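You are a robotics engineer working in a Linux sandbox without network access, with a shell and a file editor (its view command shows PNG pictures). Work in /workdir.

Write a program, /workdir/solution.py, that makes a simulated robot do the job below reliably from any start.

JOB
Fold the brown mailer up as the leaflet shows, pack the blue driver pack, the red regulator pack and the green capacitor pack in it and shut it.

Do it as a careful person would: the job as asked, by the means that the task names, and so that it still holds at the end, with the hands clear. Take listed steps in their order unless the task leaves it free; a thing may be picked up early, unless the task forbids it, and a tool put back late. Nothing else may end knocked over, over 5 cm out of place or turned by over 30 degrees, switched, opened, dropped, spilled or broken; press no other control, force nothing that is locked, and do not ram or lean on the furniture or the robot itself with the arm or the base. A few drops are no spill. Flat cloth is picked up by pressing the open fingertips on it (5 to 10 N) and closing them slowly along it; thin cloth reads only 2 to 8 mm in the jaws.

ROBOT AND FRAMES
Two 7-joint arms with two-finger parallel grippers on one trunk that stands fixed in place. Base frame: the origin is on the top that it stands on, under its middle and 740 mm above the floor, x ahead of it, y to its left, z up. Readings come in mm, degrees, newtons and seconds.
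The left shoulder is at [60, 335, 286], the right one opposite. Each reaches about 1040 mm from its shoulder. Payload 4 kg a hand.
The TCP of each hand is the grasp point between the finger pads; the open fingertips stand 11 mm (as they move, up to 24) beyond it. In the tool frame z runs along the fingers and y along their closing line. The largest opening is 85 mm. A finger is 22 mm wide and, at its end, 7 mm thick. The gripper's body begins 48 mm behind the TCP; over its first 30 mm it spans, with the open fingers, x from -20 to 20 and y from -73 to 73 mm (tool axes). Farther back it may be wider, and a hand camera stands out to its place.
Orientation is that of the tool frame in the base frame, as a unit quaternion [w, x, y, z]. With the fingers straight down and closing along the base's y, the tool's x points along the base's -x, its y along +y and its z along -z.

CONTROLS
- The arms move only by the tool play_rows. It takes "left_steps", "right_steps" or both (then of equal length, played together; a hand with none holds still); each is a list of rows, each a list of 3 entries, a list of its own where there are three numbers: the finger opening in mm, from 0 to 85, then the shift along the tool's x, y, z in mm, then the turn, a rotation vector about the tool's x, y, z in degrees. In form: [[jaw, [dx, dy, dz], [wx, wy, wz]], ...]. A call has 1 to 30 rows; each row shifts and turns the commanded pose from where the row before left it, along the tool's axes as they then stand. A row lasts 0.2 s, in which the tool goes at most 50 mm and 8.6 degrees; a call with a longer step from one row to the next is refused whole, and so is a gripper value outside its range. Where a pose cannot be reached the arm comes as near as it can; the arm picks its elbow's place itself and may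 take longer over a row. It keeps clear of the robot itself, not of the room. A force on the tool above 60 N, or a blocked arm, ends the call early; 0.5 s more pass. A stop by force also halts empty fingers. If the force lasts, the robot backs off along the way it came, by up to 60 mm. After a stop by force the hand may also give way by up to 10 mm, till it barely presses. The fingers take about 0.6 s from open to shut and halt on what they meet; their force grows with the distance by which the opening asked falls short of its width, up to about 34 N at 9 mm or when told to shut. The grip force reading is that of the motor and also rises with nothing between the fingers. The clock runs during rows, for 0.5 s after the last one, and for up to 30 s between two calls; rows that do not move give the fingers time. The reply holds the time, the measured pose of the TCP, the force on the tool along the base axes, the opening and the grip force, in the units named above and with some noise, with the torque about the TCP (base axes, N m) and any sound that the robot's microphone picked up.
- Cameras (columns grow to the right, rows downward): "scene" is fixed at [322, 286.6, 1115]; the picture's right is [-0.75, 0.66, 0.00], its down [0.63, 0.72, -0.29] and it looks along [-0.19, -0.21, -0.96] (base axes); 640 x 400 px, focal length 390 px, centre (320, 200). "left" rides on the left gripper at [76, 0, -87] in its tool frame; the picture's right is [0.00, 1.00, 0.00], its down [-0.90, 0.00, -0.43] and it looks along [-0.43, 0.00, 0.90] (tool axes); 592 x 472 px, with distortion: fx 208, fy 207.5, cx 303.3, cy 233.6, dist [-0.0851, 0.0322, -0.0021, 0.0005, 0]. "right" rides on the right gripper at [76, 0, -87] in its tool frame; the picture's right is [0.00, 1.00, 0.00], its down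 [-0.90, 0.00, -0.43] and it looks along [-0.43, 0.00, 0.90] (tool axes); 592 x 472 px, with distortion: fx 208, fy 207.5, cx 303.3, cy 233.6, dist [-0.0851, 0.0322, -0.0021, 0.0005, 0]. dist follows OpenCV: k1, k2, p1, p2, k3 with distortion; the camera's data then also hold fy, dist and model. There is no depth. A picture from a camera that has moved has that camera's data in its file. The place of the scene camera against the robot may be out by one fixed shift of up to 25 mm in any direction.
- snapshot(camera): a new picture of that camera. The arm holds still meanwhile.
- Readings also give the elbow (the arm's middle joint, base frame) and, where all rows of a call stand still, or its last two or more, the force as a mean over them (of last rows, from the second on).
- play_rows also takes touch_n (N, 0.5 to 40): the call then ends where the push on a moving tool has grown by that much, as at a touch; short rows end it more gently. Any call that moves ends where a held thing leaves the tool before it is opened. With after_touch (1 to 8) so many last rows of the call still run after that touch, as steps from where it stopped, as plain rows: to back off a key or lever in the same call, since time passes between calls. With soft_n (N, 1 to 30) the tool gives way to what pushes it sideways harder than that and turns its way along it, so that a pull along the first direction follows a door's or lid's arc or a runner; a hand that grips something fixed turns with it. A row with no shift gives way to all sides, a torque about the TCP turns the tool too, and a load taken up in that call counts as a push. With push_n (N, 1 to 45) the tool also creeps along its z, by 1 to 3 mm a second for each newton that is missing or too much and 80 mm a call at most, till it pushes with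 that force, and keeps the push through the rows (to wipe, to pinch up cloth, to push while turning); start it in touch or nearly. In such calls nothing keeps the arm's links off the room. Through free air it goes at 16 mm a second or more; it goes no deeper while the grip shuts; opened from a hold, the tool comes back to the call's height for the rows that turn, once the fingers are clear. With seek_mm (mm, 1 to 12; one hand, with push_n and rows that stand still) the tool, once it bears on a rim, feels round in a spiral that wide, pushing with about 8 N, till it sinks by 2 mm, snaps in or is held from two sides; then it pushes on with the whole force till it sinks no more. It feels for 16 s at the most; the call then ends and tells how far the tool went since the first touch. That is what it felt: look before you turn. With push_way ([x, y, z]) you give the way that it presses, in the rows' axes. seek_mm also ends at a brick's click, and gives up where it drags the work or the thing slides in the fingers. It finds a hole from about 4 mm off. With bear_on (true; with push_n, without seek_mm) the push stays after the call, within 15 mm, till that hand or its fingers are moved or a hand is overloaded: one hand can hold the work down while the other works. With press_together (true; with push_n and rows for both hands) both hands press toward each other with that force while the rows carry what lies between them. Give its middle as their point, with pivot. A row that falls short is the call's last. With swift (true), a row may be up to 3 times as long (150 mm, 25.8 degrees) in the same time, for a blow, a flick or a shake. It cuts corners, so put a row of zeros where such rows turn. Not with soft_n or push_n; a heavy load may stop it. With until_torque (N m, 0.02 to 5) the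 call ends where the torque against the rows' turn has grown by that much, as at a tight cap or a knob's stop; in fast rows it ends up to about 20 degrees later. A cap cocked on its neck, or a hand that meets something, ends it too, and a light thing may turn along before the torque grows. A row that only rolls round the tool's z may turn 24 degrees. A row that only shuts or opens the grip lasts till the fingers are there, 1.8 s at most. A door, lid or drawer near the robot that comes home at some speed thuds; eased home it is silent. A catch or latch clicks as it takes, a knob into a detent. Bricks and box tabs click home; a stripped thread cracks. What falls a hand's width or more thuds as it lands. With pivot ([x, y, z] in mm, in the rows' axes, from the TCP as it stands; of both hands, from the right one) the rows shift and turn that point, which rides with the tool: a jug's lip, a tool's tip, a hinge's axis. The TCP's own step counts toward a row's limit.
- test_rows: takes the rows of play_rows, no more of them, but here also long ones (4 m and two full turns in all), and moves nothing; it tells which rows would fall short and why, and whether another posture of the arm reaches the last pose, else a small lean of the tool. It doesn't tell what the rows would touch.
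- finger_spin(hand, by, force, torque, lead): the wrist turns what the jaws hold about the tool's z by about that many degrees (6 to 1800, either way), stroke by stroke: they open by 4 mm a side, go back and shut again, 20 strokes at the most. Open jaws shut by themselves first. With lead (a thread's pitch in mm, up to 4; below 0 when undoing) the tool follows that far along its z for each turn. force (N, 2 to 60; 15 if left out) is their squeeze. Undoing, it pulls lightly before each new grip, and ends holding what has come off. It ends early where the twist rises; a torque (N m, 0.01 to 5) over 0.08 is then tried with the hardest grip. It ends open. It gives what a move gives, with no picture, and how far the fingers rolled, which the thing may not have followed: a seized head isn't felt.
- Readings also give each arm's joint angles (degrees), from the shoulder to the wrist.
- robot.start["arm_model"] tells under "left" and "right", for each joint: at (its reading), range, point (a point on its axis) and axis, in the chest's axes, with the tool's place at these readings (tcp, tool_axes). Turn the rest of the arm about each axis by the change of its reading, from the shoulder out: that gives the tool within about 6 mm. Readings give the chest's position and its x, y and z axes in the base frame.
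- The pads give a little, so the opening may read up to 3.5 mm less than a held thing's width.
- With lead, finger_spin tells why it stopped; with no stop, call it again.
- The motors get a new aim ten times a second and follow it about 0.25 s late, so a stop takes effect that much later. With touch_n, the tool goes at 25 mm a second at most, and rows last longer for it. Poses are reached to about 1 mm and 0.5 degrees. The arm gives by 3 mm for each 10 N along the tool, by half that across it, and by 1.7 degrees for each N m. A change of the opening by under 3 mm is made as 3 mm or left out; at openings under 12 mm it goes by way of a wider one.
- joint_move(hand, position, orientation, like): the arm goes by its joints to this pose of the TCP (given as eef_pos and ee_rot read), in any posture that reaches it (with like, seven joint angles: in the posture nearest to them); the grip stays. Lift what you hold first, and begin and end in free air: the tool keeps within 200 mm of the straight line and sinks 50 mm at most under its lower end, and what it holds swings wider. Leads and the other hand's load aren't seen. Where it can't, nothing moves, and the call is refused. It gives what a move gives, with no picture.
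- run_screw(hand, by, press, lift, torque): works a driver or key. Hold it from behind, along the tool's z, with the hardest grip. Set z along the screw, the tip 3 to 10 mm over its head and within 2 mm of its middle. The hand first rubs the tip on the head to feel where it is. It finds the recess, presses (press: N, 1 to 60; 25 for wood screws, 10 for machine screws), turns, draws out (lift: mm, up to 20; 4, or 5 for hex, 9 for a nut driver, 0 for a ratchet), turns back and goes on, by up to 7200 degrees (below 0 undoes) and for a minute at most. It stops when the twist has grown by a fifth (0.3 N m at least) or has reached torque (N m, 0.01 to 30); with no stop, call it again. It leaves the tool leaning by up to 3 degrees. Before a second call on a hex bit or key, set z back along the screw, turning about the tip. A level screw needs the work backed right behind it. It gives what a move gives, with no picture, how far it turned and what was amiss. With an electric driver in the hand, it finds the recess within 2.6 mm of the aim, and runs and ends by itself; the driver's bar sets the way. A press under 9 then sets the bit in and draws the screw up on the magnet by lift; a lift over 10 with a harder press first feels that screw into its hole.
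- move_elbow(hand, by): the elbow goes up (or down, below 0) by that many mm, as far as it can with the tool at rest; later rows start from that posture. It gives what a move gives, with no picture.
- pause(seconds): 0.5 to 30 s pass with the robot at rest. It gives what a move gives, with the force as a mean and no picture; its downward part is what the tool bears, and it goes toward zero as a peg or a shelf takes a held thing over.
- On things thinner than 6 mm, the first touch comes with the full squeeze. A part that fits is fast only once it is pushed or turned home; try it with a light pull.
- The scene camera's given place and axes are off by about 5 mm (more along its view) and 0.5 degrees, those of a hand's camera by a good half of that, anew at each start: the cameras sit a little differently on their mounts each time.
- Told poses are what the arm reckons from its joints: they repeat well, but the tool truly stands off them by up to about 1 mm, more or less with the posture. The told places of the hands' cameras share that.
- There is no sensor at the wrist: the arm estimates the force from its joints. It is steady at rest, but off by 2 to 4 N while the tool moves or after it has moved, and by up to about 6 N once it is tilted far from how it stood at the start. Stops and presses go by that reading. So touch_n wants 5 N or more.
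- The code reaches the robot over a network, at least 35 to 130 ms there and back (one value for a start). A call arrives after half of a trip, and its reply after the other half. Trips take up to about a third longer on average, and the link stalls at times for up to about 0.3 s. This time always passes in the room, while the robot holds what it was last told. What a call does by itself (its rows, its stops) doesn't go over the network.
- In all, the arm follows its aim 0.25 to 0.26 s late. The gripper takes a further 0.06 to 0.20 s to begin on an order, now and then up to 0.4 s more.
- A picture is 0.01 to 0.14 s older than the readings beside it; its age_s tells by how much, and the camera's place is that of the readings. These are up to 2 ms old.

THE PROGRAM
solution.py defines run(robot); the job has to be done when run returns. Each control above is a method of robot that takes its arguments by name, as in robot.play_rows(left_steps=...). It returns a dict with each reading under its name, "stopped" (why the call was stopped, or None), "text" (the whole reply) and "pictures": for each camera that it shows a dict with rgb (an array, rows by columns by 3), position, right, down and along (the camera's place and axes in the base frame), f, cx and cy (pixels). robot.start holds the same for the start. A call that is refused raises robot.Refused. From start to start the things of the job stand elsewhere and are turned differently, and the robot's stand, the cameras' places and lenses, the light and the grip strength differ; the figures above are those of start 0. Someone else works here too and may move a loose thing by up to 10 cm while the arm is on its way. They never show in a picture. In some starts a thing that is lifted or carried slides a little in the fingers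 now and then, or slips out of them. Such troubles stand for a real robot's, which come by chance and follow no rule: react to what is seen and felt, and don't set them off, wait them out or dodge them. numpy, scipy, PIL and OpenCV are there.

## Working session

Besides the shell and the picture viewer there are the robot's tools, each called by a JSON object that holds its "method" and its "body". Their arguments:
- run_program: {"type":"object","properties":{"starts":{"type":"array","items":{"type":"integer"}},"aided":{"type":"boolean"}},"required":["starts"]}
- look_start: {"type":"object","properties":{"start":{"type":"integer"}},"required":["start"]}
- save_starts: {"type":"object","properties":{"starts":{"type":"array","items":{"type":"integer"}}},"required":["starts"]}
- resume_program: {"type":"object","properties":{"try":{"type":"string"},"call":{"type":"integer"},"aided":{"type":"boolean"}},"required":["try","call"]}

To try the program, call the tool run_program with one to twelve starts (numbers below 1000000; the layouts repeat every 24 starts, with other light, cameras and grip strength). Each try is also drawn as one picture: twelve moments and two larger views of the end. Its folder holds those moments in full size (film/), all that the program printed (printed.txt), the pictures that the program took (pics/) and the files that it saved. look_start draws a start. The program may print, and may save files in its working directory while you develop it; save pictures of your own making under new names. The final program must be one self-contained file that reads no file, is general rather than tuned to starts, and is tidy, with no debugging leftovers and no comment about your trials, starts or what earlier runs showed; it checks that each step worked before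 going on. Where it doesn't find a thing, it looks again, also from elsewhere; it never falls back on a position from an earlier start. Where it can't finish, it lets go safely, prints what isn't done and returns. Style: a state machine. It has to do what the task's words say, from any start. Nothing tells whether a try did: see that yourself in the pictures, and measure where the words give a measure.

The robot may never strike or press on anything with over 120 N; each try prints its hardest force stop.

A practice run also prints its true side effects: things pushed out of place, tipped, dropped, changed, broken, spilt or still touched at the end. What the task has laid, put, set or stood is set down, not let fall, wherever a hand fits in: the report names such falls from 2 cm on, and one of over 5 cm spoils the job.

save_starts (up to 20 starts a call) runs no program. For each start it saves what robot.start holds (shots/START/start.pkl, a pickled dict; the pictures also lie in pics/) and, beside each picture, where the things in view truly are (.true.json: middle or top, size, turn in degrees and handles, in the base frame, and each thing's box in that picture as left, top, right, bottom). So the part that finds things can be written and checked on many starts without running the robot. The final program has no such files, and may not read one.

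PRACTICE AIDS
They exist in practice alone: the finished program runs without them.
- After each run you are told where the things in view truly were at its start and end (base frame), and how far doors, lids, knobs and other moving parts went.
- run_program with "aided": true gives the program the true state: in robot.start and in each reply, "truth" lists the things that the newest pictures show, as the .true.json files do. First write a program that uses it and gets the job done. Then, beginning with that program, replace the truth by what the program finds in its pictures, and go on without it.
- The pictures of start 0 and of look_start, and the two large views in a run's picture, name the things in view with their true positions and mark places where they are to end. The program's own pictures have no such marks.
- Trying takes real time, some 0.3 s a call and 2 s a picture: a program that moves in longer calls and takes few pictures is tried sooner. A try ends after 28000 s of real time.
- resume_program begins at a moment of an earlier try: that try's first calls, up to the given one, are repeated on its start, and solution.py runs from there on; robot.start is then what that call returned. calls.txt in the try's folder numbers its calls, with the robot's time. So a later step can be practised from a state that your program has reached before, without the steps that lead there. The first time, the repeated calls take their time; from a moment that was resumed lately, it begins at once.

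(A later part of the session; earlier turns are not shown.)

```bash
cd /workdir && ls && ls dev && wc -l dev/[a-z]_*.py && cat dev/go.sh && cat dev/run.py && cat dev/lg.sh
```

```text
dev
old
pics
runs
shots
solution.py
start0
tmp
__pycache__
a_geom.py
b_kin.py
build.py
c_model.py
clear.py
d_bot.py
e_vision.py
ed.py
f_ops.py
g_plan.py
go.sh
h_job.py
i_steps.py
lg.sh
lib0.py
maps.py
maps2.py
mock.py
offclear.py
offplan.py
post.py
py
rooms.py
run.py
sheet.py
starts.pkl
steps.sh
tcol.py
tinspect.py
toutline.py
troom.py
tsingle.py
tsurvey.py
vis0.py
vlib.py
x.py
   153 dev/a_geom.py
   107 dev/b_kin.py
    90 dev/c_model.py
   101 dev/d_bot.py
   308 dev/e_vision.py
   346 dev/f_ops.py
   341 dev/g_plan.py
   458 dev/h_job.py
   215 dev/i_steps.py
  2119 total
#!/bin/bash
# usage: go.sh 'begin args' 'drive args' [extra code]
cat > /workdir/solution.py <<F
import sys; sys.path.insert(0,'/workdir/dev')
from run import *
def run(robot):
    job,state,spy=begin(robot,$1)
    $3
    drive(job,state,$2)
F
cd /workdir && python3 -c "import solution"
# dev wrapper: logging, truth eyes, pickled states (dev only)
import sys,os,glob,pickle,time,re,traceback,types; sys.path.insert(0,'/workdir/dev')
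import numpy as np, build, rooms
S=build.load(); sys.modules['S']=S
np.set_printoptions(precision=0,suppress=True,linewidth=200)
LOG=None
def log(*a):
    global LOG
    if LOG is None: LOG=open('log.txt','w')
    print(*a,file=LOG); LOG.flush()
TN={'front wall':'front','back wall':'back','lid':'lid','tuck flap':'flap'}
for w,s in(('left',-1),('right',1)):
    for a,b in(('front ear','front ear'),('back ear','back ear'),('outer wall','outer'),('wall top','top'),('inner wall','inner'),('lid wing','wing')): TN[w+' '+a]=(b,s)
def short(k): return {'front':'F','back':'B','lid':'L','flap':'T'}[k] if isinstance(k,str) else ''.join(w[0] for w in k[0].split())+'+-'[k[1]<0]
PN={'red':'red regulator pack','green':'green capacitor pack','blue':'blue driver pack'}
class Spy:
    def __init__(s,robot):
        s.r=robot; s.tag=None; s.start=robot.start; s.Refused=robot.Refused; s.truth={}; s.fresh=set(); s.t=robot.start['t']; s.job=None; s.last={}; s.verbose=0; s.n=0; s.rep=robot.start; s.note(robot.start)
    def note(s,rep):
        s.fresh=set(); s.t=rep.get('t',s.t); s.rep={**s.rep,**rep}
        for t in rep.get('truth',[]) or []:
            if isinstance(t,dict): s.truth[t['name']]=t; s.fresh.add(t['name'])
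        for l in rep.get('text','').split('\n'):
            if any(w in l for w in('sound','heard','short','click')): log('   >>%.0f'%s.t,l[:160])
        if rep.get('stopped'): log('   stopped %.0f:'%s.t,rep['stopped'][:150])
    def box(s): t=s.truth['brown mailer']; return S.Place(t['centre'][0],t['centre'][1],t['yaw'])
    def pack(s,n): t=s.truth[PN[n]]; return S.Place(t['centre'][0],t['centre'][1],t['yaw'])
    def angles(s,fresh=False): return {v:s.truth['brown mailer '+k]['now'] for k,v in TN.items() if 'brown mailer '+k in (s.fresh if fresh else s.truth)}
    def st(s,tag,hands=True):
        if 'brown mailer' not in s.truth: log('%5.1f %s'%(s.t,tag)); return
        m=s.truth['brown mailer']; f=s.job.place if s.job and s.job.place else s.box(); R=s.rep
        hs=' '.join('%s%s F%s g%.0f'%(h[0].upper(),f.from_base(R[h+'_eef_pos']),np.array(R[h+'_wrist_force'])@f.axes,R[h+'_grip_width']) for h in S.HANDS if R[h+'_eef_pos'][2]<300) if hands else ''
        hs=re.sub(r'\s+',' ',hs.replace('.','')).replace('[ ','[')
        A=s.angles(); ch={k:v for k,v in A.items() if abs(v-getattr(s,'last',{}).get(k,0))>0.6 or not hands and abs(v)>0.6}; s.last={**getattr(s,'last',{}),**ch}
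        log('%5.1f %s'%(s.t,tag),hs,'|%s%d,%d,%d y%d t%d|'%('' if 'brown mailer' in s.fresh else '?',*m['centre'],m['yaw'],m['tilt']),' '.join('%s=%.0f'%(short(k),v) for k,v in ch.items()),*['tab%s'%np.array2string(S.on_panel(A,('inner',d),d*240,30)[::2],precision=1) for d in(1,-1) if A.get(('inner',d),0)>70 and any(k[1]==d and k[0] in('outer','top','inner') for k in ch)])
    def __getattr__(s,name):
        fn=getattr(s.__dict__['r'],name)
        def call(**k):
            try: rep=fn(**k)
            except s.Refused as e: log('   refused',name,str(e)[:200]); raise
            if name=='test_rows':
                if 'every row' not in rep['text']: log('   test',np.array(s.rep[list(k)[0][:-6]+'_joint angles']),rep['text'][:200])
                return rep
            s.note(rep)
            if name=='snapshot':
                s.n+=1; pic=rep['pictures'][k['camera']]; j=s.job
                pickle.dump(dict(pic=pic,camera=k['camera'],truth=dict(s.truth),fresh=set(s.fresh),t=s.t,tag=s.tag,belief=j and j.place and ((j.place.x,j.place.y,j.place.yaw),dict(j.angles)),cams=j and {h:(c.mount,c.table) for h,c in j.cameras.items()},reading={a:b for a,b in s.rep.items() if a.startswith(('left','right'))}),open('pic_%06.1f_%s.pkl'%(s.t,k['camera']),'wb'))
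            elif (s.verbose or 'push_n' in k) and name!='joint_move': s.st(name[:4])
            return rep
        return call
def dplace(p,t,sym=360): return '(%+.1f %+.1f %+.1f)'%(p.x-t.x,p.y-t.y,(p.yaw-t.yaw+sym/2)%sym-sym/2)
class TruthJob(S.Job):
    # the real job, logging its beliefs against the truth
    def inspect(s):
        spy=s.hands.robot; spy.tag=('inspect',s.outcomes); hope=s.outcomes[0]; t=time.process_time(); V=super().inspect()
        if 'brown mailer' in spy.truth:
            T=spy.angles(); log('   inspect %d views %.0fs'%(len(V),time.process_time()-t),dplace(s.place,spy.box()),'sup%.2f/%d'%s.figure().support(V),' '.join('%s=%.0f%+.0f'%(short(k),T[k],s.angles[k]-T[k]) for k in T if k in hope or abs(s.angles[k]-T[k])>3),*[n+dplace(p,spy.pack(n),180) for n,p in s.loose.items() if PN[n] in spy.fresh and np.linalg.norm(p.origin-spy.pack(n).origin)>5])
        else: log('   inspect %d views'%len(V),s.place,'sup%.2f/%d'%s.figure().support(V),' '.join('%s=%.0f'%(short(k),s.angles[k]) for k in hope))
        return V
    def confirm(s,hand):
        spy=s.hands.robot; spy.tag='see'; p=s.place
        try: super().confirm(hand)
        finally:
            if 'brown mailer' in spy.truth:
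                e=np.linalg.norm(s.place.origin-spy.box().origin)
                if e>2.5 or abs(S.wrap(s.place.yaw-spy.box().yaw))>1.5 or s.place is p: log('   confirm %.0f'%spy.t,dplace(p,spy.box()),'>',dplace(s.place,spy.box()),'kept'*(s.place is p))
    def pick(s,hand,g):
        spy=s.hands.robot; spy.tag=('pack',g.name); p=s.loose[g.name]
        try: super().pick(hand,g)
        finally: log('   pick %.0f'%spy.t,g.name,hand,'awk',g.awkwardness,'w',g.width,*([dplace(p,spy.pack(g.name),180),'>',dplace(s.loose[g.name],spy.pack(g.name),180)] if PN[g.name] in spy.truth else []),'w%.1f'%s.hands.width(hand))
    def see_packed(s,name,V):
        spy=s.hands.robot; r=super().see_packed(name,V); t=spy.truth.get(PN[name])
        log('   packed',name,r,*([s.place.from_base(t['centre']),'y%.0f'%S.wrap(t['yaw']-s.place.yaw),'t',t.get('tilt')] if t else [])); return r
    def flap_is_in(s,h):
        spy=s.hands.robot; spy.tag='tuck'; r=super().flap_is_in(h); spy.st('   tuck %s'%r); return r
    def survey(s):
        spy=s.hands.robot; spy.tag='survey'; r=super().survey()
        if 'brown mailer' in spy.truth: log('   survey',dplace(s.place,spy.box()),*[n+dplace(p,spy.pack(n),180) for n,p in s.loose.items() if PN[n] in spy.truth],'far',s.room.far)
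        return r
S.print=lambda *a:(log('!!',*a),print(*a))
def _plan(s,ways,shapes=({},)):
    t=time.process_time(); p=_plan0(s,ways,shapes)
    log('   plan %.0fs:'%(time.process_time()-t),p and ('way %d by %s'%(ways.index(p.way),p.worker),[(list(g),str(pl[-1])) for g,pl in p.drags],p.blocking)); return p
_plan0=S.Bench.plan; S.Bench.plan=_plan
def save(job,state):
    d={k:v for k,v in job.__dict__.items() if k not in('hands','holding','room')}
    if job.room and not os.path.exists('room.pkl'): pickle.dump(job.room,open('room.pkl','wb'))
    key=None
    if job.holding and len(job.holding)==1:
        (h,path),=job.holding.items()
        key=next(((h,n,k) for n in('DEEP_PINCHES','SHALLOW_PINCHES') for k,v in getattr(S,n).items() if v is path),(h,None,path))
    spy=job.hands.robot
    pickle.dump((d,key,job.hands.aim,state,spy.truth,{k:v for k,v in spy.rep.items() if k not in('pictures','arm_model')}),open('state_%06.1f.pkl'%spy.t,'wb'))
def begin(robot,cls=TruthJob,resume=None):
    spy=Spy(robot); state='survey'
    if resume:
        fs=glob.glob('/workdir/runs/%s/state_*.pkl'%resume); f=min(fs,key=lambda f:abs(float(f.split('_')[-1][:-4])-spy.t)); log('resume',f,spy.t); resume=f.split('/')[-2]
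        d,key,aim,state,truth,rep=pickle.load(open(f,'rb'))
        job=cls.__new__(cls); job.__dict__.update(d); job.room=pickle.load(open('/workdir/runs/%s/room.pkl'%resume,'rb')); spy.start={**rep,**robot.start}; spy.rep=spy.start; spy.truth={**truth,**spy.truth}
        job.hands=S.Hands(spy); job.hands.aim=aim
        st=pickle.load(open('/workdir/shots/%d/start.pkl'%job.layout,'rb')); job.arms={h:S.Arm(h,st) for h in S.HANDS}
        job.packed=set(job.packed)
        job.holding=key and {key[0]:getattr(S,key[1])[key[2]] if key[1] else key[2]}
    else:
        job=cls(spy)
        e=np.array(robot.start['left_eef_pos'])
        job.layout=min(range(24),key=lambda i:np.linalg.norm(np.array(START[i])-[*e,*robot.start['right_eef_pos']]))
    spy.job=job
    return job,state,spy
def drive(job,state,until='done',verbose=(),troubles=6):
    spy=job.hands.robot; n=0; t=-9
    while state!=until and state!='done':
        n+=state=='recover'
        if n>troubles: log('too many troubles'); break
        if spy.t>t: save(job,state); spy.st('== '+state,state=='recover'); t=spy.t
        spy.verbose=state in verbose or verbose=='all'
        try: state=job.advance(state)
        except Exception: log(traceback.format_exc()); break
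    save(job,state); spy.st('== end '+state,False); log('mem %d MB cpu %.0f'%(__import__('resource').getrusage(0).ru_maxrss/1024,time.process_time())); return state
START=pickle.load(open('/workdir/dev/starts.pkl','rb'))
#!/bin/bash
# usage: lg.sh RUN_startN [from-time] ; compact log
d=$(ls -d /workdir/runs/$1*|tail -1); grep -v "stopped.*as much as was asked" $d/log.txt | awk -v t0=${2:-0} -v t1=${3:-99999} '/^ *[0-9.]+ /{t=$1+0} t>=t0 && t<=t1' | sed -E 's/ (fe|be|o)[+-]=90(\+0)?//g; s/ tab\[[^]]*\]//g; s/; the commanded pose.*//; s/ [tiw][+-]=1( |$)/ /g; s/ deg\)/)/g' | cut -c1-${W:-170}
```

```bash
cd /workdir && cat dev/i_steps.py
```

```text
# ---------------------------------------------------------------- the state machine

MOST_VISITS = 14
STEPS = {"survey": "finding the things", "make_room": "clearing the work place", "front_wall": "the front wall",
         "back_wall": "the back wall", "ears": "the ears", "sides": "the side walls", "packs": "packing",
         "flap": "the tuck flap", "wings": "the lid wings", "lid": "shutting the lid"}


class Job(Bench):
    """Each state does one step or finds it done, and returns the state that follows."""

    current, pressed_home = "survey", False

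    def advance(self, state):
        self.visits[state] += 1
        self.current = state if state in STEPS else self.current
        if self.visits[state] > MOST_VISITS * (1 if state in STEPS else 2):
            return self.give_up()
        try:
            return getattr(self, state)()
        except (Trouble, self.hands.robot.Refused) as trouble:
            print(f"Trouble with {STEPS[self.current]}: {trouble}")
            return "recover"

    def recover(self):
        self.back_off()
        if self.current != "survey":
            self.inspect()
            if self.fetching:
                self.find_pack(self.fetching[1].name)
                self.fetching = None
        return self.current

    def give_up(self):
        try:
            self.back_off()
        except (Trouble, self.hands.robot.Refused) as trouble:
            print(f"Trouble with letting go: {trouble}")
        left = list(STEPS)[list(STEPS).index(self.current):]
        print("Not done: " + ", ".join(STEPS[state] for state in left))
        return "done"

    def end_step(self, worker):
        self.rise(worker)
        self.let_go()
        return self.inspect()

    def nearer_side(self, sides):
        return max(sides, key=lambda side: side * self.place.axes[0, 0])

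    def survey(self):
        """Finds the blank, which also sets the cameras right, then the packs and the free parts of the table."""
        views = self.look_everywhere(self.visits["survey"] - 1)
        for camera in self.cameras.values():
            camera.balance([view for view in views if view.camera is camera])
        blank = located(Figure(MAILER, Place(0, 0, 0), {}), views, spots(250 * EX, 900, 15), range(0, 360, 6))
        blank = fitted(blank, views, {}, list(self.cameras.values()), reaches=(4, 3, 2, 2, 1.5))
        if not blank.borne_out(views, 0.85):
            raise Trouble("the mailer is not to be seen")
        self.place = blank.place
        missing = [name for name in PACKS if not self.see_pack(name, views, 1500)]
        if missing:
            raise Trouble(f"the {missing[0]} pack is not to be seen")
        self.room = Room.mapped(views, [blank, *[pack_figure(*pack) for pack in self.loose.items()]])
        return "make_room"

    def make_room(self):
        """Packs that lie close to the robot's posts are fetched while the blank is still flat."""
        name = next((name for name in self.loose if not self.takes(grasps(name, PACKING_TILTS))), None)
        if name is None:
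            return "front_wall"
        self.set_aside(name)
        return "make_room"

    def front_wall(self):
        if self.angles["front"] > 83:
            return "back_wall"
        floor = (0.0, -1.5, -2.5, -3.5)[self.visits["front_wall"] % 4]
        way, worker = self.prepare(front_wall_ways(self.angles, floor), [{"front": a} for a in (20, 90, 150)])
        self.expect({"front": 89, ("front ear", 1): -24, ("front ear", -1): -24})
        self.follow(worker, way.work)
        self.end_step(worker)
        return "front_wall"

    def back_wall(self):
        if self.angles["back"] > 52:
            return "ears"
        way, worker = self.prepare(back_wall_ways(), [{"back": a} for a in (8, 30, 60, 90, 130)])
        (under, fold), (grip, tipping, hold), holder = way.stages, way.holds, OTHER[worker]
        self.expect({"back": 65, "lid": -14})
        self.follow(holder, tipping, 5, 3)
        self.follow(worker, under, 20)
        self.follow(holder, grip[-1:], 5, 3)
        self.let_go()
        self.holding = {worker: under}
        self.hover(holder, self.place.poses(hold))
        self.holding = {holder: hold}
        self.follow(holder, hold, 25)
        self.follow(worker, fold, 25)
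        self.end_step(worker)
        return "back_wall"

    def ears(self):
        open_ears = {side: [wall for wall in ("back", "front") if self.angles[wall + " ear", side] < 72] for side in (1, -1)}
        sides = [side for side in (1, -1) if open_ears[side]]
        if not sides:
            return "sides"
        side = self.nearer_side(sides)
        way, worker = self.prepare(ear_ways(self.angles, side, open_ears[side]))
        self.expect({(wall + " ear", side): 88 for wall in open_ears[side]})
        for stage in way.stages:
            self.follow(worker, stage, 20)
        self.end_step(worker)
        return "ears"

    def sides(self):
        """A side whose two tabs were not heard to click is pressed home once more."""
        sides = [side for side in (1, -1) if self.angles["inner", side] != 90 or side not in self.latched]
        if not sides:
            return "packs"
        side = self.nearer_side([side for side in sides if self.angles["outer", side] > 25] or sides)
        shapes = [{("outer", side): a} for a in (10, 40, 70)] + [{"back": 90}]
        way, worker = self.prepare(side_ways(self.angles, side), shapes)
        (under, roll, seat, home), (grip, tipping), holder = way.stages, way.holds, OTHER[worker]
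        chain, clicks = [(name, side) for name in SIDE_PANELS], self.hands.clicks
        self.expect(dict.fromkeys(["front", "back", ("front ear", side), ("back ear", side), *chain], 90),
                    dict(zip(chain, (50, 56, 42)), back=75))
        self.follow(holder, tipping, 5, 2)
        self.follow(worker, under, 20)
        self.follow(holder, [grip[-1].moved((0, 0, -1))], 5, 2)
        self.follow(worker, roll)
        for _ in range(3):
            if self.hands.clicks < clicks + 2:
                self.follow(worker, seat)
        self.follow(worker, home)
        if self.hands.clicks >= clicks + 2 or self.angles["inner", side] == 90:
            self.latched.add(side)
        self.end_step(worker)
        return "ears"

    def packs(self):
        name = next((name for name in PACKS if name not in self.packed), None)
        if name is None:
            return "flap"
        ways = [way for take in self.takes(grasps(name, PACKING_TILTS)) for way in packing_ways(take)]
        if not ways:
            self.set_aside(name)
            return "packs"
        way, hand = self.prepare(ways)
        self.pick(hand, way.take.grasp)
        self.carry(hand, self.place.poses(way.work))
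        self.check_load()
        self.confirm(hand)
        self.set_down(hand, self.place.poses(way.work))
        if not self.see_packed(name, self.inspect()):
            raise Trouble(f"the {name} pack does not show in the mailer")
        self.fetching = None
        return "packs"

    def flap(self):
        if self.angles["flap"] > 55:
            return "wings"
        way, worker = self.prepare(flap_ways(self.angles))
        self.expect({"flap": 67})
        for stage in way.stages:
            self.follow(worker, stage, 20)
        self.end_step(worker)
        return "flap"

    def wings(self):
        sides = [side for side in (1, -1) if self.angles["wing", side] < 84]
        if not sides:
            return "lid"
        side = self.nearer_side(sides)
        way, worker = self.prepare(wing_ways(self.angles, side, 154))
        self.expect({("wing", side): 91})
        self.follow(worker, way.work)
        self.end_step(worker)
        return "wings"

    def lid(self):
        """The lid is pressed home only once the flap is seen to be in, for it keeps the bend that it gets."""
        if self.angles["lid"] > (72 if self.pressed_home else 88):
            print("The mailer is folded, packed and shut.")
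            return "done"
        way, worker = self.prepare(lid_ways(self.angles))
        push, tuck, shut = way.stages
        self.expect({"lid": 90, "flap": 90}, {"lid": 35, "flap": 70})
        for stage in (push, tuck):
            self.check_bearing(OTHER[worker])
            self.follow(worker, stage)
        if not self.flap_is_in(worker):
            self.expect({"lid": 35, "flap": 70})
            raise Trouble("the flap did not go in behind the front wall")
        self.hands.play({worker: self.place.poses(shut)}, touch_n=14)
        self.hands.play({worker: [self.hands.aim[worker].kept(6)]}, push_n=22)
        self.hands.resync(worker)
        self.pressed_home = self.hands.pose(worker).at[2] < shut[-1].at[2] + 3
        self.hands.go(worker, [self.hands.aim[worker].moved((0, 0, 10), rows=4), self.hands.aim[worker].moved((0, 0, 50), 85, 5)])
        self.end_step(worker)
        return "lid"

    def flap_is_in(self, hand):
        """A flap that has missed juts out over the front wall and forces the fingers apart."""
        ahead = self.place.to_base(list(product(range(-60, 61, 5), (-72, -78, -84), [WALL])))
        jutting = mean_seen(seen_as("card", [self.glance(hand)], ahead), None) > 0.3
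        return not jutting and self.hands.width(hand) < self.hands.aim[hand].jaw + 6


def run(robot):
    job, state = Job(robot), "survey"
    while state != "done":
        state = job.advance(state)
```

```bash
cd /workdir && dev/go.sh "" "" && cat solution.py && cp -r dev old/dev_ctx10
```

```text
import sys; sys.path.insert(0,'/workdir/dev')
from run import *
def run(robot):
    job,state,spy=begin(robot,)
    
    drive(job,state,)
```

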